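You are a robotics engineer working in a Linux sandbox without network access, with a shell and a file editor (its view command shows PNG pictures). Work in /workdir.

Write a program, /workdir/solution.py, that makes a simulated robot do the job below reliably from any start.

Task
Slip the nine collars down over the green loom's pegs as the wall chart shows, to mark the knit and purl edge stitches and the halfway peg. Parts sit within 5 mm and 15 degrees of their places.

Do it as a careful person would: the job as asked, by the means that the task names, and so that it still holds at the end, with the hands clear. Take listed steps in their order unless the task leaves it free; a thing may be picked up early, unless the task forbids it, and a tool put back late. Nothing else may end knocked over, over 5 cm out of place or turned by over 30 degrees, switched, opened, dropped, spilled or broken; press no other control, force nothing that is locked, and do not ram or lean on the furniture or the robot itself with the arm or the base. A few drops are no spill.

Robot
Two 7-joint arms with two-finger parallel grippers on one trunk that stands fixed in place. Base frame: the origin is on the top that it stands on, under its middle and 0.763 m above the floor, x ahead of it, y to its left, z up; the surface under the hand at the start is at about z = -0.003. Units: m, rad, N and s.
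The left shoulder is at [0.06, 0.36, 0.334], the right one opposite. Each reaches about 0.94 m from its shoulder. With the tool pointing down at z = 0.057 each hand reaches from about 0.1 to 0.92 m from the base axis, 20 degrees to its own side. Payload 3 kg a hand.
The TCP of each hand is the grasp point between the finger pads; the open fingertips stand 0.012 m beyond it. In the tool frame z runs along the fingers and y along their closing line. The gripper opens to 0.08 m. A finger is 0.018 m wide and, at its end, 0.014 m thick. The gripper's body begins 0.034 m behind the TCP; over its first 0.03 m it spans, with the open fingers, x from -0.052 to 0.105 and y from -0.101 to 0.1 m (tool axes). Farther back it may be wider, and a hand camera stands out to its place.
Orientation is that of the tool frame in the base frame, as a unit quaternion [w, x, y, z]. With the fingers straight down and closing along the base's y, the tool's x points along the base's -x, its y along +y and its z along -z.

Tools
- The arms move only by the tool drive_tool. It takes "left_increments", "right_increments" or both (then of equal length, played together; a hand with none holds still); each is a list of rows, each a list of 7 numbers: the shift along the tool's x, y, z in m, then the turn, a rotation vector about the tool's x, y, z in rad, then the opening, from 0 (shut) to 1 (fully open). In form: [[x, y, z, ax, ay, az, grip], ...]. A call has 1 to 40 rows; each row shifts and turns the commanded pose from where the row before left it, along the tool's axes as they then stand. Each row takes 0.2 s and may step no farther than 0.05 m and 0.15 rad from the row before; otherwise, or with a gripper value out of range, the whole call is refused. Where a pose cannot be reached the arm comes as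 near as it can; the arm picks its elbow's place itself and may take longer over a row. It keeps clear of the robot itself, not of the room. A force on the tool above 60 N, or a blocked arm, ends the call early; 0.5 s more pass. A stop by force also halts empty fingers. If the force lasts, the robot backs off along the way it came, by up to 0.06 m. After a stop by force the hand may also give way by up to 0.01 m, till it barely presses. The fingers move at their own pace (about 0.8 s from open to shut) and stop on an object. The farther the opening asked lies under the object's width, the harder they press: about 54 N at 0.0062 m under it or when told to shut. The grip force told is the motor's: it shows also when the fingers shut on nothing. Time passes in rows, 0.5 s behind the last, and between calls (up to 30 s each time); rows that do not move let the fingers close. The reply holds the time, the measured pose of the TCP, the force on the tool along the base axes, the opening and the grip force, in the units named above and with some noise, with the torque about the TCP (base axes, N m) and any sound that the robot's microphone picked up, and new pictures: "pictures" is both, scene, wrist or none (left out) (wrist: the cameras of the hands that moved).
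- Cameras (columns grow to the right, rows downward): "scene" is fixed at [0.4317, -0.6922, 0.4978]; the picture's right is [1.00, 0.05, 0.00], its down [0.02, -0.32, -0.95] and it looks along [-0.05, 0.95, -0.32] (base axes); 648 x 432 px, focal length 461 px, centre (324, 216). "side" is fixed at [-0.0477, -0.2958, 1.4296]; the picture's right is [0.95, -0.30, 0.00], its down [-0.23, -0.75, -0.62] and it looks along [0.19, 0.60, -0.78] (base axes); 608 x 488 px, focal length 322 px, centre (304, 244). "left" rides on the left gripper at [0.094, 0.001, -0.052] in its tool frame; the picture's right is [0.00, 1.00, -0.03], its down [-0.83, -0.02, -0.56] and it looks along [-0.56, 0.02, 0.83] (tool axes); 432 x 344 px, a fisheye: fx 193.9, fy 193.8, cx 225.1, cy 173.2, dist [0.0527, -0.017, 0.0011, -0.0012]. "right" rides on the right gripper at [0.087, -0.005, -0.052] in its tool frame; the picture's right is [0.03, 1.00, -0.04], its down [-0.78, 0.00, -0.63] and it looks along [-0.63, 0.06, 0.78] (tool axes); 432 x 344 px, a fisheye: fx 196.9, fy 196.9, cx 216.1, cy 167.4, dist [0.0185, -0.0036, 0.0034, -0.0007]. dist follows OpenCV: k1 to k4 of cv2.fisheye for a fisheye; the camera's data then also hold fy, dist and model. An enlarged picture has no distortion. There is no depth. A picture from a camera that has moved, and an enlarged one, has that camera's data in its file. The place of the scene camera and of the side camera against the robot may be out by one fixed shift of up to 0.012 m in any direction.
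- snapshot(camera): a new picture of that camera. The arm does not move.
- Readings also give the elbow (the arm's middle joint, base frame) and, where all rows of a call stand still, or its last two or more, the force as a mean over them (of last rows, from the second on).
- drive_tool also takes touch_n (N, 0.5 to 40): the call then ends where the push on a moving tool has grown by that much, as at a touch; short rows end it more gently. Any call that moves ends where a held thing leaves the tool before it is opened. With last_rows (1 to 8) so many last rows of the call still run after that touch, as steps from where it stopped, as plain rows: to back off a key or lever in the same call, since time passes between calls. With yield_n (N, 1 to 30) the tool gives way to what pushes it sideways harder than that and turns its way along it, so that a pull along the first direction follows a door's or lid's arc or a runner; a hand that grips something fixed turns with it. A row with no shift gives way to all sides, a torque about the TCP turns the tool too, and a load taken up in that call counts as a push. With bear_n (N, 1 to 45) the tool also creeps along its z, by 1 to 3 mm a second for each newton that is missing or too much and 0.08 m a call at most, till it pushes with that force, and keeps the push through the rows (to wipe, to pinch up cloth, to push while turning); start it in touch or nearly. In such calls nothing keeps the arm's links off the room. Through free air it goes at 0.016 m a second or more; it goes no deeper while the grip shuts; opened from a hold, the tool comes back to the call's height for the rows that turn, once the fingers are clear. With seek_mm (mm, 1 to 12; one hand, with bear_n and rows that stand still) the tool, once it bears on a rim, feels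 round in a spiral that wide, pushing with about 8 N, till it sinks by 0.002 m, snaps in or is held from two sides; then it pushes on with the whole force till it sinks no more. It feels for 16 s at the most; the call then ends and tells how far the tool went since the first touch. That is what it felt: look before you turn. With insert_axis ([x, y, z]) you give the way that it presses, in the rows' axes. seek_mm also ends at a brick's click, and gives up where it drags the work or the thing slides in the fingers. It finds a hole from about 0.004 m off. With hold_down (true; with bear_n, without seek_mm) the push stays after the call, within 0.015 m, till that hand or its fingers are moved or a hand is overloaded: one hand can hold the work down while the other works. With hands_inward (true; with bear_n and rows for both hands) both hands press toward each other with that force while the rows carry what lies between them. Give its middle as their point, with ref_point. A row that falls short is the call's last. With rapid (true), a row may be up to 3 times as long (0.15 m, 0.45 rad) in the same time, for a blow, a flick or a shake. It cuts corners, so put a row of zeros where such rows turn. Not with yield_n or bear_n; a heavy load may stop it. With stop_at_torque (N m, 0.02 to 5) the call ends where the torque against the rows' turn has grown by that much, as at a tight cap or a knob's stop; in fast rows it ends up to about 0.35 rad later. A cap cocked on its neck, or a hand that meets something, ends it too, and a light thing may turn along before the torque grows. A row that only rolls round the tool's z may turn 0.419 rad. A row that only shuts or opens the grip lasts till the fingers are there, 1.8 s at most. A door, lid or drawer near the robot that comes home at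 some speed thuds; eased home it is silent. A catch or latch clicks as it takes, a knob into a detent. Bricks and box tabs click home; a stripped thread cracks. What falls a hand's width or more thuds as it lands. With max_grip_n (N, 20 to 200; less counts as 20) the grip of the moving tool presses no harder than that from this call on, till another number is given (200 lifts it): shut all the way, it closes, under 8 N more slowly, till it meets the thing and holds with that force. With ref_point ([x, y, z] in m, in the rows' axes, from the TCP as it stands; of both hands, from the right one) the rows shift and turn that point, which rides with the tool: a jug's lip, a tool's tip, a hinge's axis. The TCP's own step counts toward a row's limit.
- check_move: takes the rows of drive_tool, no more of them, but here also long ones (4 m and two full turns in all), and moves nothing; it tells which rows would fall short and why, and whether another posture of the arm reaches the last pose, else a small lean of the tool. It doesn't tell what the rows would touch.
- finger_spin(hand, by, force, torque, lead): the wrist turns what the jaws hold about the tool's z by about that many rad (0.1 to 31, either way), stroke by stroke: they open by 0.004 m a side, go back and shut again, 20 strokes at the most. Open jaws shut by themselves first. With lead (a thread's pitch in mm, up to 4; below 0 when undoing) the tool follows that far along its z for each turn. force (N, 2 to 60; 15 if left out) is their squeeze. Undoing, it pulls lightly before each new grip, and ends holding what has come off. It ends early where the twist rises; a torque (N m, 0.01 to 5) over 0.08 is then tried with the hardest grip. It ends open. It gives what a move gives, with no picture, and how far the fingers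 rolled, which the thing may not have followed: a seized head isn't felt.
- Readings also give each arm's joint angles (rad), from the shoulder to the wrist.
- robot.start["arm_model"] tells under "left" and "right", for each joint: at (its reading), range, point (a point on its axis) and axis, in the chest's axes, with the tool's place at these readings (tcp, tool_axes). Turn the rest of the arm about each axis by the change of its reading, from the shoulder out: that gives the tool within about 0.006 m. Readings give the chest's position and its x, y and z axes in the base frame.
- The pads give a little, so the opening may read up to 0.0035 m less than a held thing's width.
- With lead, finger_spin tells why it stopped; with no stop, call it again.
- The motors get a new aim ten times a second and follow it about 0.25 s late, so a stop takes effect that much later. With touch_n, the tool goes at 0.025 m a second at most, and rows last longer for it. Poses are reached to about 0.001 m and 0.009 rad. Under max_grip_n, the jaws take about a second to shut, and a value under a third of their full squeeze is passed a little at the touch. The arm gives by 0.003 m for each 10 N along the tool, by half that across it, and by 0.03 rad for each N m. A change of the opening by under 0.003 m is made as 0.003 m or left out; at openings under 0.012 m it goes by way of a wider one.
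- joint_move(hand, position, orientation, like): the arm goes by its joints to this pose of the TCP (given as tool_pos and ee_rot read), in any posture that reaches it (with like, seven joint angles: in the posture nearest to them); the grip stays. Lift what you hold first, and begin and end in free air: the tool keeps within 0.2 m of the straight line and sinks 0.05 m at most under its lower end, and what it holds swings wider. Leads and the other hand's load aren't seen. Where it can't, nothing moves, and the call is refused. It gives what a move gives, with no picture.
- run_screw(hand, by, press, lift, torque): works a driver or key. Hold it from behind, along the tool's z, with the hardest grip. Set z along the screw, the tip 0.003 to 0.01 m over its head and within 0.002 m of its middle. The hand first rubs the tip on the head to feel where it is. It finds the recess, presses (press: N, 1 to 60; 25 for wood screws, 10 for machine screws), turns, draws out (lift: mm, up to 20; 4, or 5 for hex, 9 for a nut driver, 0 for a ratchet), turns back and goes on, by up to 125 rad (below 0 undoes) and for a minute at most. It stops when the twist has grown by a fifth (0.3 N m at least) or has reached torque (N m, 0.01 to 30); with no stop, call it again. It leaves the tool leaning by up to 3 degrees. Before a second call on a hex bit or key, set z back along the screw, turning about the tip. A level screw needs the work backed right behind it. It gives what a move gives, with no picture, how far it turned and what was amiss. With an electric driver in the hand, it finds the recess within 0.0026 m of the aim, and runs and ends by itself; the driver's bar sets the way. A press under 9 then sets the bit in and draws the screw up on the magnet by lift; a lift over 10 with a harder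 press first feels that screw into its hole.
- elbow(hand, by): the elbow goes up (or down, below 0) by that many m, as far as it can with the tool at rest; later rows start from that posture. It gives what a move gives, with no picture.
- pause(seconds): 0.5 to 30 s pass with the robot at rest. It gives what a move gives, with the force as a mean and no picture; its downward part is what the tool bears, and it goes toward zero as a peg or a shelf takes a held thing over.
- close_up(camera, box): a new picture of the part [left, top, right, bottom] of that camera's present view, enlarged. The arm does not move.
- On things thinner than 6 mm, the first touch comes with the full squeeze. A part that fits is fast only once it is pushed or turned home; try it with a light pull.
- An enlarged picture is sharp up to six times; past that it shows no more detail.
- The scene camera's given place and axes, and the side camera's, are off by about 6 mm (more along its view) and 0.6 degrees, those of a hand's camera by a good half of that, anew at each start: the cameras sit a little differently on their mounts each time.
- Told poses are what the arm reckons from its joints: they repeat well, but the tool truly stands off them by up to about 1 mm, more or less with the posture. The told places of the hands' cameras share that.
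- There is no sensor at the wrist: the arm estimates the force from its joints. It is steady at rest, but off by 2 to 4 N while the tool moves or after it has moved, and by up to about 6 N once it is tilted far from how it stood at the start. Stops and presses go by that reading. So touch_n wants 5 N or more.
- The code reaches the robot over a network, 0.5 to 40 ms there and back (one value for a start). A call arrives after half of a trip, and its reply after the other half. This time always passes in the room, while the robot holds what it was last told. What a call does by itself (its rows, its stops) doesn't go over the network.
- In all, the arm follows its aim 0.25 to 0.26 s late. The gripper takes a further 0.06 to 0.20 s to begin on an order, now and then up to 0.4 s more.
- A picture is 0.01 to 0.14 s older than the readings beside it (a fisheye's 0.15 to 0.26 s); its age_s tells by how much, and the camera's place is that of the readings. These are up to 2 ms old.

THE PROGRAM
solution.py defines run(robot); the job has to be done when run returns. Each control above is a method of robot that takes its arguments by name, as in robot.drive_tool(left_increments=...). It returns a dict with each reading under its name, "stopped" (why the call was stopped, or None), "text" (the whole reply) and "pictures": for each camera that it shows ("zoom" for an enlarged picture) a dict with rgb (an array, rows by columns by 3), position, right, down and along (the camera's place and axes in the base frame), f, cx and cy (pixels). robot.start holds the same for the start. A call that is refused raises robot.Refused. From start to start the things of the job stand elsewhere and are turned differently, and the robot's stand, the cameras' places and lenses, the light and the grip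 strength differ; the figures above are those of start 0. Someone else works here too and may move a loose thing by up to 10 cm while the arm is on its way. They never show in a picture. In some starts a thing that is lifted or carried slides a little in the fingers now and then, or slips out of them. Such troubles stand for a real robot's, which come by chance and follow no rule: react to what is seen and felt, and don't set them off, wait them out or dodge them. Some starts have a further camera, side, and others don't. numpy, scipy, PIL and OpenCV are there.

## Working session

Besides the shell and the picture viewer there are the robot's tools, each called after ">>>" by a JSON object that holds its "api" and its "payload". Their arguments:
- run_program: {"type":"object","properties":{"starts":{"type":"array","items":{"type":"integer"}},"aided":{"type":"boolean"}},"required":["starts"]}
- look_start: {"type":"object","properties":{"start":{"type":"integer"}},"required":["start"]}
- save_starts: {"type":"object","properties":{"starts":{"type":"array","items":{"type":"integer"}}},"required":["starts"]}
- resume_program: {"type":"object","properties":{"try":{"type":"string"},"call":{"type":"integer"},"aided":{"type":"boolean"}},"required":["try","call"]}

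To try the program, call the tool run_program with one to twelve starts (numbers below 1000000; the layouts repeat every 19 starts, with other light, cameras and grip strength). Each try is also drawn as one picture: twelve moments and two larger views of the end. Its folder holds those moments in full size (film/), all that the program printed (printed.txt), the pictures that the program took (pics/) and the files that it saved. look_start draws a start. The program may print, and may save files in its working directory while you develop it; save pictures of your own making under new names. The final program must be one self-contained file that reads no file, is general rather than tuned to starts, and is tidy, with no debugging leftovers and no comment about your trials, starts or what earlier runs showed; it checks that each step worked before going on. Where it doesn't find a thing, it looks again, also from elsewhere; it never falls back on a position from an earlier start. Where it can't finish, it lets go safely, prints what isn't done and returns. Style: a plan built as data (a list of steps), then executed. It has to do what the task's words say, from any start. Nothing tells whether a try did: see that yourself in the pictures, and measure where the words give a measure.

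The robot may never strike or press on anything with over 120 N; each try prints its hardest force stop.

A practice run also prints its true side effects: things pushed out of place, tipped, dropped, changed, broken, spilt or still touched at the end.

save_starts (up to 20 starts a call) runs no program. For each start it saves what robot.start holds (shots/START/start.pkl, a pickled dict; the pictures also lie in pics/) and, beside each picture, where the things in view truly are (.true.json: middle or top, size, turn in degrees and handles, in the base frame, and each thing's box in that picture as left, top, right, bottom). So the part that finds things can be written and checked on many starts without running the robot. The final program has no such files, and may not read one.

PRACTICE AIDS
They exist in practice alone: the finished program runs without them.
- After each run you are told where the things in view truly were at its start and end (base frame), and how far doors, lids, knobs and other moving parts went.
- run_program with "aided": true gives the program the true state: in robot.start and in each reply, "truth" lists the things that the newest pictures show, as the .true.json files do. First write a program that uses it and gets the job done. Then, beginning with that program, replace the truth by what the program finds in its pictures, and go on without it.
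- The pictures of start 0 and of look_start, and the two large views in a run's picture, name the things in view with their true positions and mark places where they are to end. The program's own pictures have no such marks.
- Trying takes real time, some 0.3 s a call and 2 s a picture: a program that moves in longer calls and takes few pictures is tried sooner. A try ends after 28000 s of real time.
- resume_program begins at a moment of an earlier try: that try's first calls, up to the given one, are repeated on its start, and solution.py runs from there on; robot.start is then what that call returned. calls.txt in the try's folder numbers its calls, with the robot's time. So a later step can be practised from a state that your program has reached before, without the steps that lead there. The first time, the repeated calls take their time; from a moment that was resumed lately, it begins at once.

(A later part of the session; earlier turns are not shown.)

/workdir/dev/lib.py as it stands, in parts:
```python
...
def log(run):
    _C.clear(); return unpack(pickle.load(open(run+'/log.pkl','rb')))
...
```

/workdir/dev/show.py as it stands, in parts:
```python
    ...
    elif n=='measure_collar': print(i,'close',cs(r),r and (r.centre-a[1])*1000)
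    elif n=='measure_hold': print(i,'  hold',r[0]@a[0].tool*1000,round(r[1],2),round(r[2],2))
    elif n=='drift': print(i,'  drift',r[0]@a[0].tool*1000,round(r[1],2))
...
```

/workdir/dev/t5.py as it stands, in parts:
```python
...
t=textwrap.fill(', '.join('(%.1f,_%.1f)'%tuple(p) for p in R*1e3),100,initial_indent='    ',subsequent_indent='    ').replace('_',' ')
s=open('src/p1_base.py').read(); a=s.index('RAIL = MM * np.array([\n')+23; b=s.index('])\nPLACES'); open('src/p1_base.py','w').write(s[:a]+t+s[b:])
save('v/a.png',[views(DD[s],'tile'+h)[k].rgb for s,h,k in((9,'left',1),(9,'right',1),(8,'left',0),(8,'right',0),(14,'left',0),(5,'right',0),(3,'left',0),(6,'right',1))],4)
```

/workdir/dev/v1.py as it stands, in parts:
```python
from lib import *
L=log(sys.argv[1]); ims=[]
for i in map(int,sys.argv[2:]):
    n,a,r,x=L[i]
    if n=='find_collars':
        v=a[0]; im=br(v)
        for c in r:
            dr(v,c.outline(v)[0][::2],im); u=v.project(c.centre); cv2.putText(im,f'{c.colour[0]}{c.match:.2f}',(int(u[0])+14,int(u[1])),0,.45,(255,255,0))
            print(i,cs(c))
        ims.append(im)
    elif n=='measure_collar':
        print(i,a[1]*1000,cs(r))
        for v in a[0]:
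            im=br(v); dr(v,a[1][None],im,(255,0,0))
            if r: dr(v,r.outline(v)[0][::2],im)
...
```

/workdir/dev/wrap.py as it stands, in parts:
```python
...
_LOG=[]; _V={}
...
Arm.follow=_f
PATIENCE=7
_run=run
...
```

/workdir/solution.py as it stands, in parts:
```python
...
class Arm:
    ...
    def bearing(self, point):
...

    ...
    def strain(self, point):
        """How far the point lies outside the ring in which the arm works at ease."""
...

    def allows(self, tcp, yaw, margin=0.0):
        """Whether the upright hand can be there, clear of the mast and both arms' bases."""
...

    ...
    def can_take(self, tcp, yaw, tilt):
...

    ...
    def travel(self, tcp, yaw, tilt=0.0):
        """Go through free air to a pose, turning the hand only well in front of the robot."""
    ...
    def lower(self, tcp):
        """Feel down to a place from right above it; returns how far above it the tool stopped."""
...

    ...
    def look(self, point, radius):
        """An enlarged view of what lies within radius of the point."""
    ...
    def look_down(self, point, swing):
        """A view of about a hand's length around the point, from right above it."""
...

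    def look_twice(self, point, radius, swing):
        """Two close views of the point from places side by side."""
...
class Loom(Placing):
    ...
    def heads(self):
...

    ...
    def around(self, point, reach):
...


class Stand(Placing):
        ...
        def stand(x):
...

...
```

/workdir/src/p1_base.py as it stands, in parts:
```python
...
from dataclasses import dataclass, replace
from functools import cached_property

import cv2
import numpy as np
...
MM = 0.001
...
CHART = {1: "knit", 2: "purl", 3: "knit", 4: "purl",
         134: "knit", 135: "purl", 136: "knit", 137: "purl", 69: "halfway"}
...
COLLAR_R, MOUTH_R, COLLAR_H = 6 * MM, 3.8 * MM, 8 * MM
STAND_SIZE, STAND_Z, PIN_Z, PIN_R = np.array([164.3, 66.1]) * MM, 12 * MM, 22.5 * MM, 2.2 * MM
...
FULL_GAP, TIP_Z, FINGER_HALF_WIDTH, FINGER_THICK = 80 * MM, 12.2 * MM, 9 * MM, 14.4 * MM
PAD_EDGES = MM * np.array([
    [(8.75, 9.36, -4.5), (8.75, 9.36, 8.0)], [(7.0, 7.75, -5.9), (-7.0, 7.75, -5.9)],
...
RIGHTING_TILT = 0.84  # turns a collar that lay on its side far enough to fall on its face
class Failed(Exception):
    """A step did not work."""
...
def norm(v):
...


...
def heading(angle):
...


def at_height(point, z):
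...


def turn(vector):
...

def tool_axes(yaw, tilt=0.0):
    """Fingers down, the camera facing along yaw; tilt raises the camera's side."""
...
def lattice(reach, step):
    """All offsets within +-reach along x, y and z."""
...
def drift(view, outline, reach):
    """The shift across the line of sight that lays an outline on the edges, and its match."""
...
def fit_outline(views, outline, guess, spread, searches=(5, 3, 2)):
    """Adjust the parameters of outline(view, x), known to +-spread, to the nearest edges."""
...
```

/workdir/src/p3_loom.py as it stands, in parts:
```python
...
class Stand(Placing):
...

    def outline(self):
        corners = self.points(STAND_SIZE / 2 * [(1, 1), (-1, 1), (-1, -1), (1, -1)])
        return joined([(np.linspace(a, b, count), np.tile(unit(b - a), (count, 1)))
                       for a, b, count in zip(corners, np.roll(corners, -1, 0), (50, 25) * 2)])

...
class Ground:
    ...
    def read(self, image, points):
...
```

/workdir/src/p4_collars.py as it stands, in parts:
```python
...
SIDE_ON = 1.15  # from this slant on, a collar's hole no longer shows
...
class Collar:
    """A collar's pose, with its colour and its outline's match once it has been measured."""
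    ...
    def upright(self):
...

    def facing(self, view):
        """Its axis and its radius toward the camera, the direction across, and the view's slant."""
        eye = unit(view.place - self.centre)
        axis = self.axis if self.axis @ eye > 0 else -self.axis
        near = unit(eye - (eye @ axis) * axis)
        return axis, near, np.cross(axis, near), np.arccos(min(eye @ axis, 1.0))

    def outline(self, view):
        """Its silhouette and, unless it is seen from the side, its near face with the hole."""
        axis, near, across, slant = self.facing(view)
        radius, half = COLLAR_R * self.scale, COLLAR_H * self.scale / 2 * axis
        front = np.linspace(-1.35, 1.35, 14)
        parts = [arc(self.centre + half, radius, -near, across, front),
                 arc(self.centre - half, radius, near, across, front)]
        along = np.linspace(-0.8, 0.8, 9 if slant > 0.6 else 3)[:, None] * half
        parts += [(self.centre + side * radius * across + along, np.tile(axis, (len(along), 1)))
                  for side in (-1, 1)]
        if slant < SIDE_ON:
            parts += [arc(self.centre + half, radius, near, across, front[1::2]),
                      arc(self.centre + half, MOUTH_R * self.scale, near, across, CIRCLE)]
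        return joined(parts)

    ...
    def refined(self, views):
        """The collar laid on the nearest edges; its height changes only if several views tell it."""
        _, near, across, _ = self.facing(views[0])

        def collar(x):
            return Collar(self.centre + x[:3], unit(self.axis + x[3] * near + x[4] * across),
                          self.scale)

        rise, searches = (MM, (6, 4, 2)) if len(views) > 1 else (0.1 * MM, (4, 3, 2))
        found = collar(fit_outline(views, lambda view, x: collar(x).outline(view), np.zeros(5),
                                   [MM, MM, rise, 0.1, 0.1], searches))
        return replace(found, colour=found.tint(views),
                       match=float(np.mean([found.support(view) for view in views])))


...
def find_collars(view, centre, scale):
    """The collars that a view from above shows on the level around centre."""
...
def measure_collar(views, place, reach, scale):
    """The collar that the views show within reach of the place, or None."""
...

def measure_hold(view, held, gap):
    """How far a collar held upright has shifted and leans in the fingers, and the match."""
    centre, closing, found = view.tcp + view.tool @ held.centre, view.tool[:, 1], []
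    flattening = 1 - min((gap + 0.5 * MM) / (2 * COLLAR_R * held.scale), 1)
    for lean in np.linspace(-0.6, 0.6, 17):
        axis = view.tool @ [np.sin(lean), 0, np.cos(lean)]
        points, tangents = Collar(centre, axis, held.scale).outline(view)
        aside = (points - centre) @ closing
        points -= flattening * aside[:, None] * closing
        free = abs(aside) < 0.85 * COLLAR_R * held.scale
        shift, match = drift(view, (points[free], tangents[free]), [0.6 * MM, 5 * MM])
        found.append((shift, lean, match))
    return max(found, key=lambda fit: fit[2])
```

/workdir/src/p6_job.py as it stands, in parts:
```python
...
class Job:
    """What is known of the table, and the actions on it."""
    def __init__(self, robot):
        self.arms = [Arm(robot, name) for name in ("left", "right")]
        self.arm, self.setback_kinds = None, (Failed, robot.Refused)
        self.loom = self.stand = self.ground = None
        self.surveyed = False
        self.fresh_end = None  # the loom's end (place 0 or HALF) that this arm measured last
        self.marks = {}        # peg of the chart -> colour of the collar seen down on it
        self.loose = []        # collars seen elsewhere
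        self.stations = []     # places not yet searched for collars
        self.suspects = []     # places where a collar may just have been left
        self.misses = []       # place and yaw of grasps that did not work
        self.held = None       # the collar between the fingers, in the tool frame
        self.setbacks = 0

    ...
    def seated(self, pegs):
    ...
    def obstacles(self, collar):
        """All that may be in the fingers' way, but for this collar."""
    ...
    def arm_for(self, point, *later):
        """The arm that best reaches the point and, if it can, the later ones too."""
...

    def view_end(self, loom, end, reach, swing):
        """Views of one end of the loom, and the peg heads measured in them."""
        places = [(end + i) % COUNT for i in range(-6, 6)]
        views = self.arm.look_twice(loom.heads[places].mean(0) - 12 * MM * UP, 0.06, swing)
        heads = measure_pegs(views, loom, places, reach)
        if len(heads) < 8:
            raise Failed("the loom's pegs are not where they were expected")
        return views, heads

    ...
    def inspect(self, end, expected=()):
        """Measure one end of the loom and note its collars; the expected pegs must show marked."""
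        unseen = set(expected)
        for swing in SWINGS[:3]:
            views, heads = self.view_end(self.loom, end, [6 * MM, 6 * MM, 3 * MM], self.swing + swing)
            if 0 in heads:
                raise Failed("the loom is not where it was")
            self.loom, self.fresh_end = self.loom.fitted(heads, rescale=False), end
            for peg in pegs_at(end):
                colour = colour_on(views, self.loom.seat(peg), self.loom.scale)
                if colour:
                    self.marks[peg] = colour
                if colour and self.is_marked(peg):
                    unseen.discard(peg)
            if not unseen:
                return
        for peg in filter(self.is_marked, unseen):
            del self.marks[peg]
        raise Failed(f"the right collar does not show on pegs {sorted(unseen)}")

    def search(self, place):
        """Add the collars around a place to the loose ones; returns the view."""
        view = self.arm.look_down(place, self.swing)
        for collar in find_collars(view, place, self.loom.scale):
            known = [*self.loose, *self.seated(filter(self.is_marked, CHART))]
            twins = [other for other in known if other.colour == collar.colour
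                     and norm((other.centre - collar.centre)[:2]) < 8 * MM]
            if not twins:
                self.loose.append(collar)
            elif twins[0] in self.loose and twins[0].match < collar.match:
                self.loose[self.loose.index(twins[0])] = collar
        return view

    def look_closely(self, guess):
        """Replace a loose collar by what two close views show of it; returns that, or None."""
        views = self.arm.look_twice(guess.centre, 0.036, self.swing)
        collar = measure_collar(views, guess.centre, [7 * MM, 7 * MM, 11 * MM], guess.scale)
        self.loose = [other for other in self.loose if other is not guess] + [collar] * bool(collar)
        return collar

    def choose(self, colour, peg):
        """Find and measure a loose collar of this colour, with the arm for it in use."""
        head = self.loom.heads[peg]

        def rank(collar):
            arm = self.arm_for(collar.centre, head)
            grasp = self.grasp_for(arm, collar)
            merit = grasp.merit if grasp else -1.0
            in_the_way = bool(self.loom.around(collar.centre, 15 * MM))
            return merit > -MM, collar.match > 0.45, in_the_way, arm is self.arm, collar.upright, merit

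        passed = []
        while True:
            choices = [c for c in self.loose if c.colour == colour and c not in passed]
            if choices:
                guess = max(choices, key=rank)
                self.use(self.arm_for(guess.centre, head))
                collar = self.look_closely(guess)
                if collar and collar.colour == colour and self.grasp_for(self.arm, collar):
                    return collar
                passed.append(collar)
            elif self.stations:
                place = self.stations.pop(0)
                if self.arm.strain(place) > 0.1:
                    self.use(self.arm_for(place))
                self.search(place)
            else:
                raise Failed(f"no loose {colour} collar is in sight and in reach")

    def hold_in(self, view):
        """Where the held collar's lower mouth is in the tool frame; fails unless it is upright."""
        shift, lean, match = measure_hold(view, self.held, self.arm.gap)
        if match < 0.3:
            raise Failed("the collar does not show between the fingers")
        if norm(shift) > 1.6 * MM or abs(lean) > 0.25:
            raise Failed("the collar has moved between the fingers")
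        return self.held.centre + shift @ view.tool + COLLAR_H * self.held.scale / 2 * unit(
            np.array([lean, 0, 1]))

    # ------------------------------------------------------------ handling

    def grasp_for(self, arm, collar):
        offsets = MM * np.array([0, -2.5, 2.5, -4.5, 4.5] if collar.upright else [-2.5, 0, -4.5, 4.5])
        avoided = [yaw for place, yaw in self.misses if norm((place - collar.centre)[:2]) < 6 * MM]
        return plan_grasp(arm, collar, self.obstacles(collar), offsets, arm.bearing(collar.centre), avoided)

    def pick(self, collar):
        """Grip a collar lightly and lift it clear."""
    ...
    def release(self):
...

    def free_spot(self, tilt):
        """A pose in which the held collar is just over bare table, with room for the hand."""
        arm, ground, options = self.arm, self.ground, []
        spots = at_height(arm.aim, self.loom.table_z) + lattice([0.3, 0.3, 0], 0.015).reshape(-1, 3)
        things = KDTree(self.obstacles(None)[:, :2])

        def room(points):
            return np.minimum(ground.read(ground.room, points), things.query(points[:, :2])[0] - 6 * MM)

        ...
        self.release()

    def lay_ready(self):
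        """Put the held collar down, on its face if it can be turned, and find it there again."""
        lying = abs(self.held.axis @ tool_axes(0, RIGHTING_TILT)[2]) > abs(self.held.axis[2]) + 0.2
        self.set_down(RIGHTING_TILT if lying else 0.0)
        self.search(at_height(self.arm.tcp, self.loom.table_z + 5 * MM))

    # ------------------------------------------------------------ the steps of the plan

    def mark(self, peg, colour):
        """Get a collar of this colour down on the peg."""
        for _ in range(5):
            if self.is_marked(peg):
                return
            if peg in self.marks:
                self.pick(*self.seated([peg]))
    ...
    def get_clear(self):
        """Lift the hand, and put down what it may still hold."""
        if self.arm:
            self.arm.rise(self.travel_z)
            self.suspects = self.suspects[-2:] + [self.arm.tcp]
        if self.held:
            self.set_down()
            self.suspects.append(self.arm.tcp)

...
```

View /workdir/v/a.png

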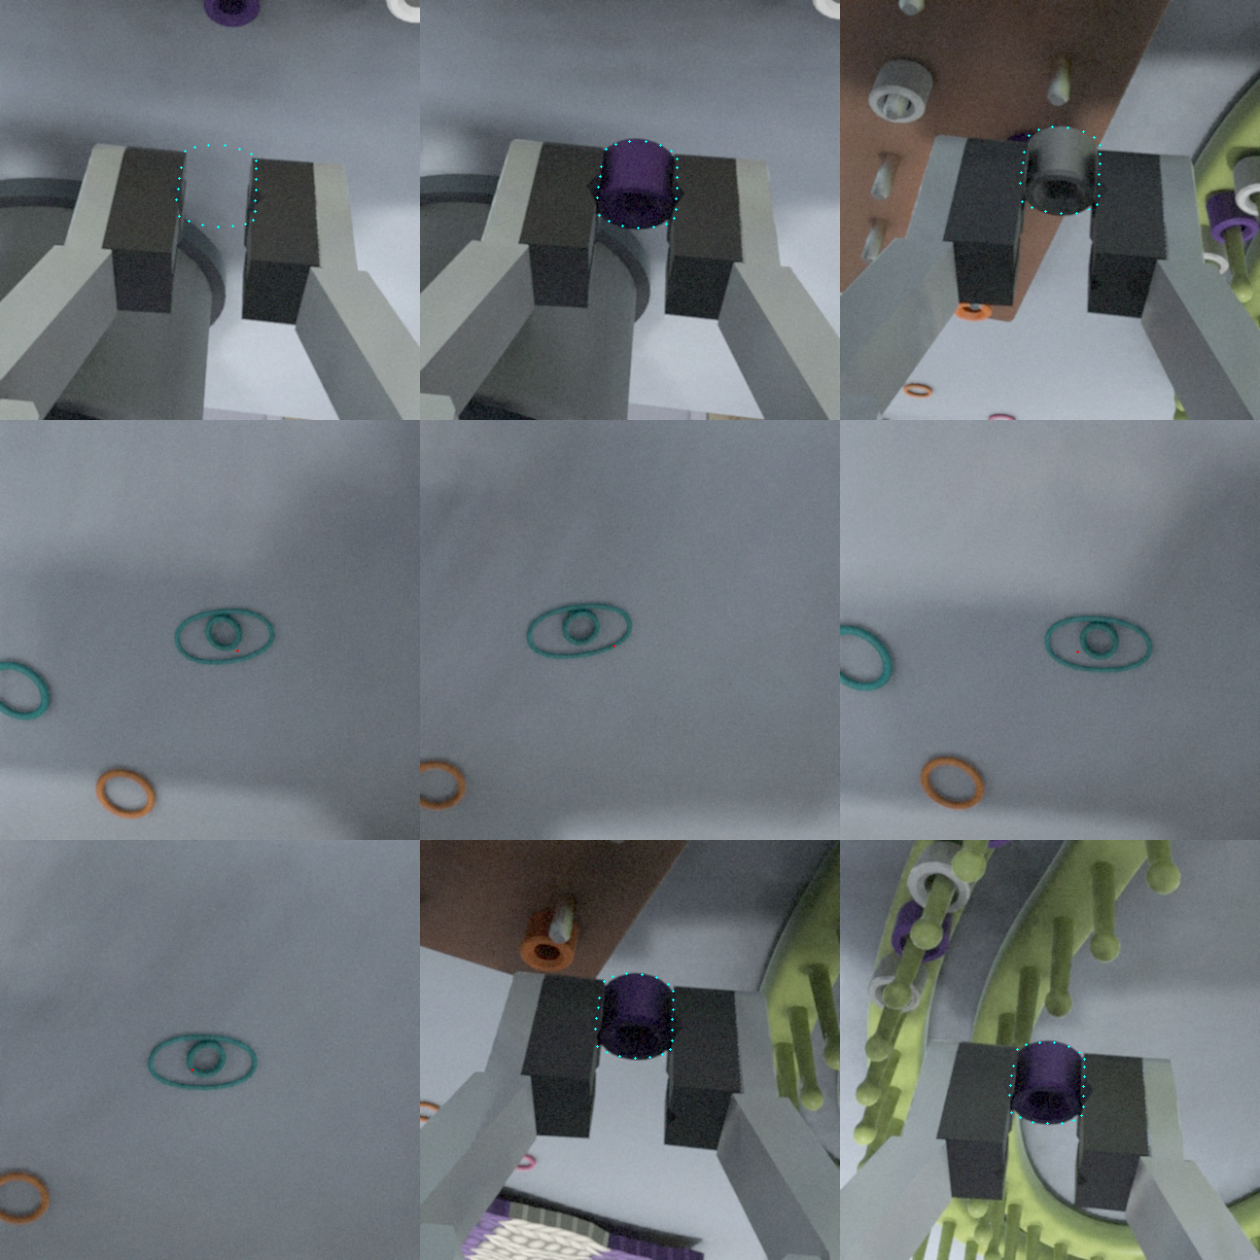

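```bash
cd /workdir && cat > dev/ed.py <<'E'
def sub(path, old, new):
    s=open('/workdir/src/'+path).read()
    assert s.count(old)==1,(path,s.count(old),old[:60])
    open('/workdir/src/'+path,'w').write(s.replace(old,new))
def block(path, start, end, new):
    s=open('/workdir/src/'+path).read()
    assert s.count(start)==1,(path,s.count(start),start)
    i=s.index(start); j=s.index(end,i+len(start)) if end else len(s)
    open('/workdir/src/'+path,'w').write(s[:i]+new+s[j:])
E
cat > dev/e1.py <<'E'
from ed import *
sub('p4_collars.py','''    def outline(self, view):
        """Its silhouette and, unless it is seen from the side, its near face with the hole."""
        axis, near, across, slant = self.facing(view)
''','''    def outline(self, view, slant=None):
        """Its silhouette and, unless the slant is side-on, its near face with the hole."""
        axis, near, across, own_slant = self.facing(view)
        slant = own_slant if slant is None else slant
''')
sub('p4_collars.py','''        found = collar(fit_outline(views, lambda view, x: collar(x).outline(view), np.zeros(5),
                                   [MM, MM, rise, 0.1, 0.1], searches))
''','''        slants = {view: self.facing(view)[3] for view in views}
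        found = collar(fit_outline(views, lambda view, x: collar(x).outline(view, slants[view]),
                                   np.zeros(5), [MM, MM, rise, 0.1, 0.1], searches))
''')
sub('p4_collars.py','Collar(centre, axis, held.scale).outline(view)\n        aside','Collar(centre, axis, held.scale).outline(view, slant=1.0)\n        aside')
sub('p3_loom.py','''    def outline(self):
        corners''','''    def covers(self, point):
        offset = (point - self.centre) @ turn([0, 0, self.yaw])
        return (abs(offset[:2]) < self.scale * STAND_SIZE / 2 + MM).all()

    def outline(self):
        corners''')
E
python3 dev/e1.py && cat > dev/h2.py <<'E'
from lib import *
for run in sys.argv[1:]:
  for i,(n,a,r,x) in enumerate(log(run)):
    if n=='measure_hold':
        q=measure_hold(*a); print(run[-3:],i,q[0]@a[0].tool*1000,round(q[1],2),round(q[2],2),'| was',r[0]@a[0].tool*1000,round(r[2],2))
E
python3 dev/h2.py runs/015_start4 runs/015_start9
```

```text
rt4 27 [0.71 0.53 0.46] 0.6 0.24 | was [-0.92  0.19 -0.59] 0.26
rt4 59 [ 2.32 -0.72  1.49] 0.52 0.63 | was [-0.48  0.35 -0.31] 0.93
rt4 61 [-0.52 -0.25 -0.34] 0.07 0.67 | was [-0.4   0.34 -0.25] 0.98
rt4 94 [-0.85 -0.12 -0.55] -0.15 0.64 | was [-0.34  0.03 -0.22] 0.87
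rt4 96 [ 2.32 -0.72  1.49] 0.52 0.6 | was [-0.26 -0.18 -0.17] 0.9
rt4 132 [ 0.41 -0.24  0.26] 0.15 0.53 | was [ 0.57 -0.25  0.37] 0.8
rt4 134 [ 2.5  -0.44  1.61] 0.6 0.51 | was [ 0.42 -0.04  0.27] 0.88
rt4 164 [-0.08  0.01 -0.05] -0.07 0.63 | was [0.17 0.08 0.11] 0.9
rt4 166 [-0.25  0.12 -0.16] -0.07 0.45 | was [ 0.34 -0.03  0.22] 0.81
rt4 188 [0.02 0.3  0.02] 0.07 0.59 | was [ 0.16 -0.22  0.1 ] 0.97
rt4 190 [-0.08  0.01 -0.05] 0.07 0.58 | was [0. 0. 0.] 0.97
rt4 214 [-3.69  0.35 -2.38] 0.6 0.54 | was [ 1.35 -0.03  0.87] 0.9
```

```bash
cd /workdir && sed -i 's/outline(view, slant=1.0)/outline(view, SIDE_ON)/' src/p4_collars.py && python3 dev/h2.py runs/015_start4 runs/015_start9 runs/014_start9 runs/013_start9
```

```text
rt4 27 [-0.5   0.05 -0.32] 0.0 0.29 | was [-0.92  0.19 -0.59] 0.26
rt4 59 [-0.33  0.13 -0.21] 0.07 0.97 | was [-0.48  0.35 -0.31] 0.93
rt4 61 [-0.43 -0.16 -0.28] 0.07 0.99 | was [-0.4   0.34 -0.25] 0.98
rt4 94 [-0.25  0.02 -0.16] 0.07 0.96 | was [-0.34  0.03 -0.22] 0.87
rt4 96 [-0.42  0.04 -0.27] 0.07 0.91 | was [-0.26 -0.18 -0.17] 0.9
rt4 132 [ 0.57 -0.25  0.37] 0.15 0.8 | was [ 0.57 -0.25  0.37] 0.8
rt4 134 [ 0.42 -0.04  0.27] 0.15 0.88 | was [ 0.42 -0.04  0.27] 0.88
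rt4 164 [0.17 0.08 0.11] 0.15 0.9 | was [0.17 0.08 0.11] 0.9
rt4 166 [ 0.34 -0.03  0.22] 0.15 0.81 | was [ 0.34 -0.03  0.22] 0.81
rt4 188 [0. 0. 0.] 0.07 0.98 | was [ 0.16 -0.22  0.1 ] 0.97
rt4 190 [0. 0. 0.] 0.15 0.97 | was [0. 0. 0.] 0.97
rt4 214 [ 1.18 -0.01  0.76] 0.07 0.9 | was [ 1.35 -0.03  0.87] 0.9Traceback (most recent call last):
  File "/workdir/dev/h2.py", line 3, in <module>
    for i,(n,a,r,x) in enumerate(log(run)):
                                 ~~~^^^^^
  File "/workdir/dev/lib.py", line 24, in log
    _C.clear(); return unpack(pickle.load(open(run+'/log.pkl','rb')))
                                          ~~~~^^^^^^^^^^^^^^^^^^^^^
FileNotFoundError: [Errno 2] No such file or directory: 'runs/014_start9/log.pkl'
```

```bash
cd /workdir && cat > dev/e2.py <<'E'
from ed import *
block('p4_collars.py','def measure_hold(',None,'''def measure_hold(view, held, gap):
    """How far a collar held upright has shifted and leans in the fingers, and the match."""
    centre, closing, found = view.tcp + view.tool @ held.centre, view.tool[:, 1], []
    scale = 0.96 * held.scale  # its rounded edges shorten the silhouette
    flattening = 1 - min((gap + 0.5 * MM) / (2 * COLLAR_R * scale), 1)
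    for lean in np.linspace(-0.6, 0.6, 13):
        axis = view.tool @ [np.sin(lean), 0, np.cos(lean)]
        points, tangents = Collar(centre, axis, scale).outline(view, SIDE_ON)
        aside = (points - centre) @ closing
        points -= flattening * aside[:, None] * closing
        free = abs(aside) < 0.85 * COLLAR_R * scale
        shift, match = drift(view, (points[free], tangents[free]), [0.6 * MM, 5 * MM])
        found.append((shift, lean, match))
    return max(found, key=lambda fit: fit[2] - 0.2 * abs(fit[1]))
''')
block('p6_job.py','    def hold_in(','    # ------------------------------------------------------------ handling','''    def hold_in(self, view):
        """Where the held collar's lower mouth is in the tool frame; fails unless it is upright."""
        shift, lean, match = measure_hold(view, self.held, self.arm.gap)
        if match < 0.42:
            raise Failed("the collar does not show between the fingers")
        if norm(shift) > 2.2 * MM or abs(lean) > 0.25:
            raise Failed("the collar has moved between the fingers")
        slide = shift @ view.tool * [0.6, 1, 2]  # it slides down more readily than sideways
        return self.held.centre + slide + [0, 0, COLLAR_H * self.held.scale / 2]

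''')
block('p6_job.py','        self.loose = []\n        views','    def view_end','''        places = [self.stations.pop(0), self.stations.pop(0)]
        views = [self.arm.look_down(place, self.swing) for place in places]
        self.stand, self.loose = self.stand and self.stand.refined(views), []
        for view, place in zip(views, places):
            self.note_collars(view, place)
        for place in self.suspects:
            self.search(at_height(place, middle[2]))
        self.suspects, self.surveyed = [], True

''')
block('p6_job.py','    def search(','    def choose','''    def search(self, place):
        self.note_collars(self.arm.look_down(place, self.swing), place)

    def note_collars(self, view, place):
        """Add the collars that a view from above shows around a place to the loose ones."""
        loom = self.loom
        for seen in find_collars(view, place, loom.scale):
            collar = seen.resting_at(view, loom.table_z + STAND_Z * loom.scale)
            on_stand = self.stand and self.stand.covers(collar.centre)
            if not on_stand and not loom.around(collar.centre, 12 * MM):
                collar = seen.resting_at(view, loom.table_z)
            known = [*self.loose, *self.seated(filter(self.is_marked, CHART))]
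            twins = [other for other in known if other.colour == collar.colour and other.overlaps(collar)]
            if not twins:
                self.loose.append(collar)
            elif twins[0] in self.loose and twins[0].match < collar.match:
                self.loose[self.loose.index(twins[0])] = collar

    def look_closely(self, guess):
        """Replace a loose collar by what two close views show of it; returns that, or None."""
        views = self.arm.look_twice(guess.centre, 0.036, self.swing)
        collar = measure_collar(views, guess.centre, [7 * MM, 7 * MM, 13 * MM], guess.scale)
        self.loose.remove(guess)
        if not collar or collar.centre[2] - collar.half_height < self.loom.table_z - 4 * MM:
            return None
        self.loose = [collar, *(other for other in self.loose if not other.overlaps(collar))]
        return collar

''')
sub('p4_collars.py','''    def facing(self, view):''','''    def overlaps(self, other):
        return norm((other.centre - self.centre)[:2]) < 7.5 * MM

    def resting_at(self, view, z):
        """The collar moved along the line of sight till it rests on a surface of this height."""
        sight = self.centre - view.place
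        return replace(self, centre=view.place + sight * (z + self.half_height - view.place[2]) / sight[2])

    def facing(self, view):''')
block('p6_job.py','    def free_spot(','    # ------------------------------------------------------------ the steps','''    def free_spots(self, tilt, taker):
        """Spots of bare table in reach of the taker, each with a yaw of the hand, the best first."""
        arm, ground = self.arm, self.ground
        spots = at_height(arm.aim, self.loom.table_z) + lattice([0.36, 0.42, 0], 0.015).reshape(-1, 3)
        spots = np.array([spot for spot in spots if 0.1 < spot[0] < self.loom.centre[0] + 0.05
                          and max(arm.strain(spot), taker.strain(spot)) < 0.03])
        things = KDTree(self.obstacles(None)[:, :2])

        def room(points, enough):
            bare = np.minimum(ground.read(ground.room, points), enough)
            return np.minimum(bare, things.query(points[:, :2])[0] - 6 * MM)

        options, bearings = [], np.array([arm.bearing(spot) for spot in spots])
        for swing in np.linspace(-1.4, 1.4, 9):
            yaws = bearings + swing
            merit = room(spots, 0.04) - 0.05 * norm(spots - arm.aim) - MM * abs(yaws - arm.yaw)
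            if tilt:
                merit += room(spots + 0.078 * np.array([heading(yaw) for yaw in yaws]), 0.03)
            options += zip(merit, spots, yaws)
        for _, spot, yaw in sorted(options, key=lambda option: -option[0]):
            if all(arm.allows(spot + length * np.sin(tilt) * heading(yaw), yaw) for length in (0, 0.1, 0.22)):
                yield spot, yaw

    def set_down(self, tilt, taker):
        """Put the held collar on a free spot of the table, with the hand so tilted."""
        for spot, yaw in islice(self.free_spots(tilt, taker), 0, 150, 3):
            axes = tool_axes(yaw, tilt)
            collar = replace(self.held, centre=axes @ self.held.centre, axis=axes @ self.held.axis)
            tip, box, body = HAND_CORNERS @ axes[2]
            z = spot[2] + MM - min(collar.centre[2] - collar.half_height, tip, box)
            if self.loom.around(spot + 0.06 * heading(yaw), 0.12):
                z = max(z, self.loom.centre[2] + 6 * MM - body)
            tcp = at_height(spot - collar.centre, z)
            if self.arm.can_take(tcp, yaw, tilt):
                self.arm.travel(at_height(tcp, self.travel_z), yaw, tilt)
                self.arm.lower(tcp)
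                self.release()
                return
        raise Failed("there is no free spot on the table")

    def lay_ready(self, taker):
        """Put the held collar down, on its face if it can be turned, and find it there again."""
        lying = abs(self.held.axis @ tool_axes(0, RIGHTING_TILT)[2]) > abs(self.held.axis[2]) + 0.2
        self.set_down(RIGHTING_TILT if lying else 0.0, taker)
        self.search(at_height(self.arm.tcp, self.loom.table_z + 5 * MM))

''')
sub('p1_base.py','from functools import cached_property\n','from functools import cached_property\nfrom itertools import islice\n')
sub('p1_base.py','PAD_EDGES = MM','HAND_CORNERS = MM * np.array([(-9, 0, 12.2), (-54, 0, -39), (-18, 0, -37)])  # tip, box, body\nPAD_EDGES = MM')
sub('p6_job.py','''                del self.marks[peg]
                self.lay_ready()
            collar = self.choose(colour, peg)
            if not collar.upright or self.arm.strain(self.loom.heads[peg]) > 0.04:
                self.pick(collar)
                self.lay_ready()
''','''                del self.marks[peg]
                self.lay_ready(self.arm)
            collar, head = self.choose(colour, peg), self.loom.heads[peg]
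            if not collar.upright or self.arm.strain(head) > 0.04:
                self.pick(collar)
                self.lay_ready(self.arm_for(head) if collar.upright else self.arm)
''')
sub('p6_job.py','''            self.set_down()
''','''            self.set_down(0.0, self.arm)
''')
E
python3 dev/e2.py && python3 dev/h2.py runs/015_start4 && python3 - <<'E'
s=open('/workdir/dev/wrap.py').read()
s=s.replace("PATIENCE=7","""_rel=Job.release
def _r(self):
    if self.held and self.loom.around(self.arm.tcp,8*MM):
        measure_hold(self.arm.look(self.arm.tcp+self.arm.axes@self.held.centre,.03),self.held,self.arm.gap); _LOG[-1][0]='down_hold'
    _rel(self)
Job.release=_r
PATIENCE=7""")
open('/workdir/dev/wrap.py','w').write(s)
s=open('/workdir/dev/show.py').read()
s=s.replace("elif n=='measure_hold': print(i,'  hold',","elif n in('measure_hold','down_hold'): print(i,'  '+n[-9:],")
open('/workdir/dev/show.py','w').write(s)
s=open('/workdir/dev/v1.py').read()
s=s.replace("n=='measure_hold'","n in('measure_hold','down_hold')")
open('/workdir/dev/v1.py','w').write(s)
E
cat src/p*.py dev/wrap.py > solution.py
```

```text
rt4 27 [-0.92  0.19 -0.59] 0.2 0.33 | was [-0.92  0.19 -0.59] 0.26
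rt4 59 [-0.25  0.02 -0.16] 0.0 0.97 | was [-0.48  0.35 -0.31] 0.93
rt4 61 [-0.41  0.14 -0.26] 0.0 0.99 | was [-0.4   0.34 -0.25] 0.98
rt4 94 [-0.25  0.12 -0.16] 0.0 0.98 | was [-0.34  0.03 -0.22] 0.87
rt4 96 [-0.25  0.02 -0.16] 0.0 0.96 | was [-0.26 -0.18 -0.17] 0.9
rt4 132 [ 0.57 -0.25  0.37] 0.1 0.87 | was [ 0.57 -0.25  0.37] 0.8
rt4 134 [ 0.57 -0.25  0.37] 0.1 0.92 | was [ 0.42 -0.04  0.27] 0.88
rt4 164 [0.17 0.08 0.11] 0.0 0.94 | was [0.17 0.08 0.11] 0.9
rt4 166 [ 0.34 -0.03  0.22] 0.1 0.86 | was [ 0.34 -0.03  0.22] 0.81
rt4 188 [0. 0. 0.] 0.0 0.99 | was [ 0.16 -0.22  0.1 ] 0.97
rt4 190 [0. 0. 0.] 0.1 0.98 | was [0. 0. 0.] 0.97
rt4 214 [ 1.35 -0.03  0.87] 0.0 0.95 | was [ 1.35 -0.03  0.87] 0.9
```

>>> {"api": "run_program", "payload": {"starts": [4,9,10,14]}}

```text
start 4: the program ran to its end; ended at 431 s after 368 calls; force stops 0; side effects: none; picture: runs/016_start4/film.png
truly, at the start (base frame, m): serpentine knitting loom middle [0.313, 0.097, 0.013], turned -88.0 degrees; bead jar lid middle [0.673, -0.17, 0.084], turned -92.0 degrees; pattern sheet middle [0.599, 0.279, -0.005], its own corners [[0.514, 0.375, -0.005], [0.537, 0.166, -0.005], [0.684, 0.182, -0.005], [0.661, 0.391, -0.005]], 100% lying open; bead jar middle [0.673, -0.17, 0.041], turned -92.0 degrees; lamp key middle [0.511, -0.208, 0.007], slid to -0.0 (shut 0.0, open 0.001); lamp remote middle [0.514, -0.204, 0.001], turned -137.0 degrees; spot key middle [0.495, -0.223, 0.007], slid to -0.0 (shut 0.0, open 0.001); pencil middle [0.622, 0.132, -0.001], turned -1.0 degrees; crochet hook middle [0.596, -0.053, -0.001], turned -78.0 degrees; notions dish middle [0.682, -0.068, 0.011], turned -88.0 degrees; crochet hook middle [0.541, -0.01, -0.002], turned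 -83.0 degrees; hook pot middle [0.678, 0.042, 0.042], turned -88.0 degrees; leftover yarn middle [0.576, -0.348, 0.013]; ring stitch marker middle [0.266, -0.242, -0.004], turned -73.0 degrees; coil stitch marker middle [0.26, 0.006, 0.007], turned -88.0 degrees; winder spindle middle [0.645, -0.515, 0.075], turned to 0.0 degrees (shut 0.0, open 360.0)
truly, at the end (base frame, m): serpentine knitting loom middle [0.313, 0.097, 0.013], turned -88.0 degrees; knit peg collar middle [0.289, 0.003, 0.01], turned 144.0 degrees; purl peg collar middle [0.264, -0.031, 0.01], turned 7.0 degrees; knit peg collar middle [0.26, 0.024, 0.01], turned 166.0 degrees; purl peg collar middle [0.26, 0.007, 0.012], turned -92.0 degrees; knit peg collar middle [0.262, -0.012, 0.01], turned 143.0 degrees; purl peg collar middle [0.289, 0.021, 0.01], turned 126.0 degrees; knit peg collar middle [0.288, 0.04, 0.01], turned 23.0 degrees; purl peg collar middle [0.276, 0.052, 0.01], turned -1.0 degrees; crochet hook middle [0.541, -0.01, -0.002], turned -83.0 degrees; pencil middle [0.622, 0.132, -0.001], turned -1.0 degrees; collar stand middle [0.187, -0.029, 0.006], turned -85.0 degrees; crochet hook middle [0.596, -0.053, -0.001], turned -78.0 degrees; hook pot middle [0.678, 0.042, 0.042], turned -88.0 degrees; pattern sheet middle [0.599, 0.279, -0.005], its own corners [[0.514, 0.375, -0.005], [0.537, 0.166, -0.005], [0.684, 0.182, -0.005], [0.661, 0.391, -0.005]], 100% lying open; lamp remote middle [0.514, -0.204, 0.001], turned -137.0 degrees
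truly, parts that move: lamp key slides from 0 (shut) to 1 (open) mm: -0 at the start, -0 to -0 on the way, -0 at the end; spot key slides from 0 (shut) to 1 (open) mm: -0 at the start, -0 to -0 on the way, -0 at the end; winder spindle turns from 0 (shut) to 360 (open) degrees: 0 at the start, 0 to 0 on the way, 0 at the end; yarn scale tare button slides from 0 (shut) to 2 (open) mm: -0 at the start, -0 to -0 on the way, -0 at the end; count key slides from 0 (shut) to 1 (open) mm: -0 at the start, -0 to -0 on the way, -0 at the end
Setback (knit collar on peg 136): the arm fell short
All nine collars are down on their pegs.

start 9: the program ran to its end; ended at 794 s after 617 calls; force stops 0; side effects: none; picture: runs/016_start9/film.png
truly, at the start (base frame, m): serpentine knitting loom middle [0.335, 0.245, 0.009], turned -81.0 degrees; knit peg collar middle [0.201, 0.142, 0.008], turned -64.0 degrees; purl peg collar middle [0.254, 0.071, 0.008], turned 17.0 degrees; knit peg collar middle [0.232, 0.145, 0.008], turned 128.0 degrees; purl peg collar middle [0.207, 0.054, 0.008], turned 156.0 degrees; knit peg collar middle [0.216, 0.079, 0.008], turned 124.0 degrees; purl peg collar middle [0.247, 0.105, 0.008], turned 112.0 degrees; knit peg collar middle [0.191, 0.198, 0.008], turned 121.0 degrees; purl peg collar middle [0.161, 0.162, -0.003], turned -78.0 degrees; halfway peg collar middle [0.19, 0.115, 0.008], turned 48.0 degrees; lamp key middle [0.472, -0.054, 0.004], slid to -0.0 (shut 0.0, open 0.001); bead jar lid middle [0.719, 0.003, 0.08], turned -82.0 degrees; lamp remote middle [0.475, -0.05, -0.003], turned -132.0 degrees; spot key middle [0.458, -0.07, 0.004], slid to -0.0 (shut 0.0, open 0.001); bead jar middle [0.719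, 0.003, 0.037], turned -82.0 degrees; crochet hook middle [0.569, 0.191, -0.006], turned -82.0 degrees
truly, at the end (base frame, m): serpentine knitting loom middle [0.333, 0.245, 0.009], turned -81.0 degrees; knit peg collar middle [0.315, 0.185, 0.007], turned 32.0 degrees; purl peg collar middle [0.29, 0.147, 0.009], turned 15.0 degrees; knit peg collar middle [0.288, 0.165, 0.007], turned 123.0 degrees; purl peg collar middle [0.318, 0.165, 0.007], turned 118.0 degrees; knit peg collar middle [0.294, 0.128, 0.007], turned 150.0 degrees; purl peg collar middle [0.299, 0.109, 0.007], turned 110.0 degrees; knit peg collar middle [0.32, 0.147, 0.007], turned 136.0 degrees; purl peg collar middle [0.198, 0.165, 0.01], turned -122.0 degrees; halfway peg collar middle [0.38, 0.305, 0.007], turned 73.0 degrees; collar stand middle [0.223, 0.126, 0.003], turned -75.0 degrees; lamp remote middle [0.475, -0.05, -0.003], turned -132.0 degrees; crochet hook middle [0.569, 0.191, -0.006], turned -82.0 degrees; crochet hook middle [0.623, 0.176, -0.005], turned -92.0 degrees; bead jar lid middle [0.719, 0.003, 0.08], turned -82.0 degrees; pencil middle [0.598, 0.315, -0.005], turned 11.0 degrees
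truly, parts that move: lamp key slides from 0 (shut) to 1 (open) mm: -0 at the start, -0 to -0 on the way, -0 at the end; spot key slides from 0 (shut) to 1 (open) mm: -0 at the start, -0 to -0 on the way, -0 at the end; yarn scale tare button slides from 0 (shut) to 2 (open) mm: -0 at the start, -0 to -0 on the way, -0 at the end
Setback (knit collar on peg 3): the collar has moved between the fingers
Setback (purl collar on peg 4): the fingers met something beside the collar
Setback (purl collar on peg 137): the arm fell short
Setback (purl collar on peg 137): it is unclear which end of the loom bears the arrow
Setback (purl collar on peg 137): the fingers met something beside the collar
Setback (purl collar on peg 137): the collar has moved between the fingers
Setback (halfway collar on peg 69): the arm fell short
Setback (halfway collar on peg 69): the collar does not show between the fingers
Setback (halfway collar on peg 69): it is unclear which end of the loom bears the arrow
Not done: purl collar on peg 137

start 10: the program ran to its end; ended at 320 s after 301 calls; force stops 0; side effects: none; picture: runs/016_start10/film.png
truly, at the start (base frame, m): serpentine knitting loom middle [0.364, 0.027, 0.014], turned -79.0 degrees; knit peg collar middle [0.247, -0.023, 0.013], turned 172.0 degrees; purl peg collar middle [0.247, -0.058, 0.013], turned 85.0 degrees; knit peg collar middle [0.275, -0.054, 0.013], turned 94.0 degrees; purl peg collar middle [0.217, -0.175, 0.0], turned 119.0 degrees; knit peg collar middle [0.253, -0.138, 0.013], turned 146.0 degrees; purl peg collar middle [0.279, -0.123, 0.013], turned 5.0 degrees; knit peg collar middle [0.254, -0.089, 0.013], turned -27.0 degrees; purl peg collar middle [0.262, -0.168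, 0.013], turned -39.0 degrees; halfway peg collar middle [0.284, -0.153, 0.013], turned 8.0 degrees; ring stitch marker middle [0.357, -0.317, -0.004], turned -35.0 degrees; ring stitch marker middle [0.33, -0.311, -0.004], turned -28.0 degrees; knitted swatch middle [0.402, -0.44, 0.0], its own corners [[0.282, -0.368, 0.0], [0.322, -0.55, 0.001], [0.515, -0.509, 0.0], [0.475, -0.326, 0.0]], 100% lying open; coil stitch marker middle [0.292, -0.279, -0.004], turned -110.0 degrees; ring stitch marker middle [0.286, -0.344, -0.004], turned -93.0 degrees; oval stitch marker middle [0.279, -0.282, -0.004], turned -81.0 degrees
truly, at the end (base frame, m): serpentine knitting loom middle [0.363, 0.026, 0.014], turned -80.0 degrees; knit peg collar middle [0.32, -0.056, 0.012], turned 109.0 degrees; purl peg collar middle [0.332, -0.111, 0.012], turned 26.0 degrees; knit peg collar middle [0.352, -0.073, 0.012], turned 96.0 degrees; purl peg collar middle [0.322, -0.074, 0.014], turned 62.0 degrees; knit peg collar middle [0.347, -0.036, 0.011], turned 146.0 degrees; purl peg collar middle [0.35, -0.054, 0.011], turned 14.0 degrees; knit peg collar middle [0.327, -0.093, 0.012], turned 2.0 degrees; purl peg collar middle [0.332, -0.025, 0.011], turned -41.0 degrees; halfway peg collar middle [0.409, 0.088, 0.011], turned -27.0 degrees; coil stitch marker middle [0.323, -0.074, 0.008], turned -79.0 degrees; crochet hook middle [0.555, -0.005, -0.002], turned -61.0 degrees; pencil middle [0.616, 0.105, -0.001], turned 21.0 degrees; collar stand middle [0.258, -0.094, 0.008], turned -83.0 degrees; pattern sheet middle [0.61, 0.249, -0.004], its own corners [[0.511, 0.33, -0.004], [0.567, 0.128, -0.004], [0.71, 0.167, -0.004], [0.653, 0.37, -0.004]], 100% lying open; loom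 hook middle [0.215, 0.351, 0.001], turned 43.0 degrees
truly, parts that move: yarn scale tare button slides from 0 (shut) to 2 (open) mm: -0 at the start, -0 to -0 on the way, -0 at the end
All nine collars are down on their pegs.

start 14: the program ran to its end; ended at 1153 s after 824 calls; force stops 0; side effects: none; picture: runs/016_start14/film.png
truly, at the start (base frame, m): serpentine knitting loom middle [0.434, 0.25, 0.015], turned -103.0 degrees; knit peg collar middle [0.231, 0.163, 0.002], turned 83.0 degrees; purl peg collar middle [0.297, 0.121, 0.013], turned -53.0 degrees; knit peg collar middle [0.31, 0.177, 0.013], turned -31.0 degrees; purl peg collar middle [0.321, 0.219, 0.013], turned 22.0 degrees; knit peg collar middle [0.269, 0.125, 0.013], turned -136.0 degrees; purl peg collar middle [0.23, 0.087, 0.002], turned 8.0 degrees; knit peg collar middle [0.282, 0.219, 0.013], turned 171.0 degrees; purl peg collar middle [0.249, 0.233, 0.002], turned 128.0 degrees; halfway peg collar middle [0.276, 0.19, 0.013], turned -180.0 degrees; bead jar lid middle [0.695, -0.136, 0.088], turned -105.0 degrees; crochet hook middle [0.656, 0.066, 0.003], turned -107.0 degrees; hook pot middle [0.75, 0.115, 0.048], turned -97.0 degrees; crochet hook middle [0.617, 0.079, 0.002], turned -99.0 degrees; notions dish middle [0.726, -0.009, 0.014], turned -129.0 degrees; bead jar middle [0.695, -0.136, 0.045], turned -105.0 degrees
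truly, at the end (base frame, m): serpentine knitting loom middle [0.434, 0.25, 0.015], turned -103.0 degrees; purl peg collar middle [0.322, 0.219, 0.013], turned 31.0 degrees; halfway peg collar middle [0.277, 0.19, 0.013], turned 180.0 degrees; collar stand middle [0.292, 0.187, 0.009], turned -101.0 degrees; crochet hook middle [0.617, 0.079, 0.002], turned -99.0 degrees; lamp remote middle [0.522, -0.095, 0.005], turned -167.0 degrees; crochet hook middle [0.656, 0.066, 0.003], turned -107.0 degrees; knitted swatch middle [0.279, -0.188, 0.003], its own corners [[0.2, -0.073, 0.003], [0.159, -0.254, 0.004], [0.352, -0.298, 0.003], [0.393, -0.116, 0.003]], 100% lying open; bead jar lid middle [0.695, -0.136, 0.088], turned -105.0 degrees; hook pot middle [0.75, 0.115, 0.048], turned -97.0 degrees; pencil middle [0.714, 0.213, 0.002], turned -3.0 degrees; notions dish middle [0.726, -0.009, 0.014], turned -129.0 degrees
truly, parts that move: spot key slides from 0 (shut) to 1 (open) mm: -0 at the start, -0 to -0 on the way, -0 at the end; lamp key slides from 0 (shut) to 1 (open) mm: -0 at the start, -0 to -0 on the way, -0 at the end; winder crank turns from 0 (shut) to 360 (open) degrees: 0 at the start, 0 to 0 on the way, 0 at the end; count key slides from 0 (shut) to 1 (open) mm: -0 at the start, -0 to -0 on the way, -0 at the end; yarn scale tare button slides from 0 (shut) to 2 (open) mm: -0 at the start, -0 to -0 on the way, -0 at the end
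Setback (knit collar on peg 3): the collar has moved between the fingers
Setback (knit collar on peg 3): the collar has moved between the fingers
Setback (purl collar on peg 4): the collar has moved between the fingers
Setback (purl collar on peg 4): it is unclear which end of the loom bears the arrow
Setback (knit collar on peg 134): the collar has moved between the fingers
Setback (knit collar on peg 134): the collar has moved between the fingers
Setback (purl collar on peg 137): the collar does not show between the fingers
Setback (purl collar on peg 137): the collar does not show between the fingers
Setback (purl collar on peg 137): the collar does not show between the fingers
Setback (purl collar on peg 137): the collar has moved between the fingers
Not done: purl collar on peg 137; halfway collar on peg 69
```

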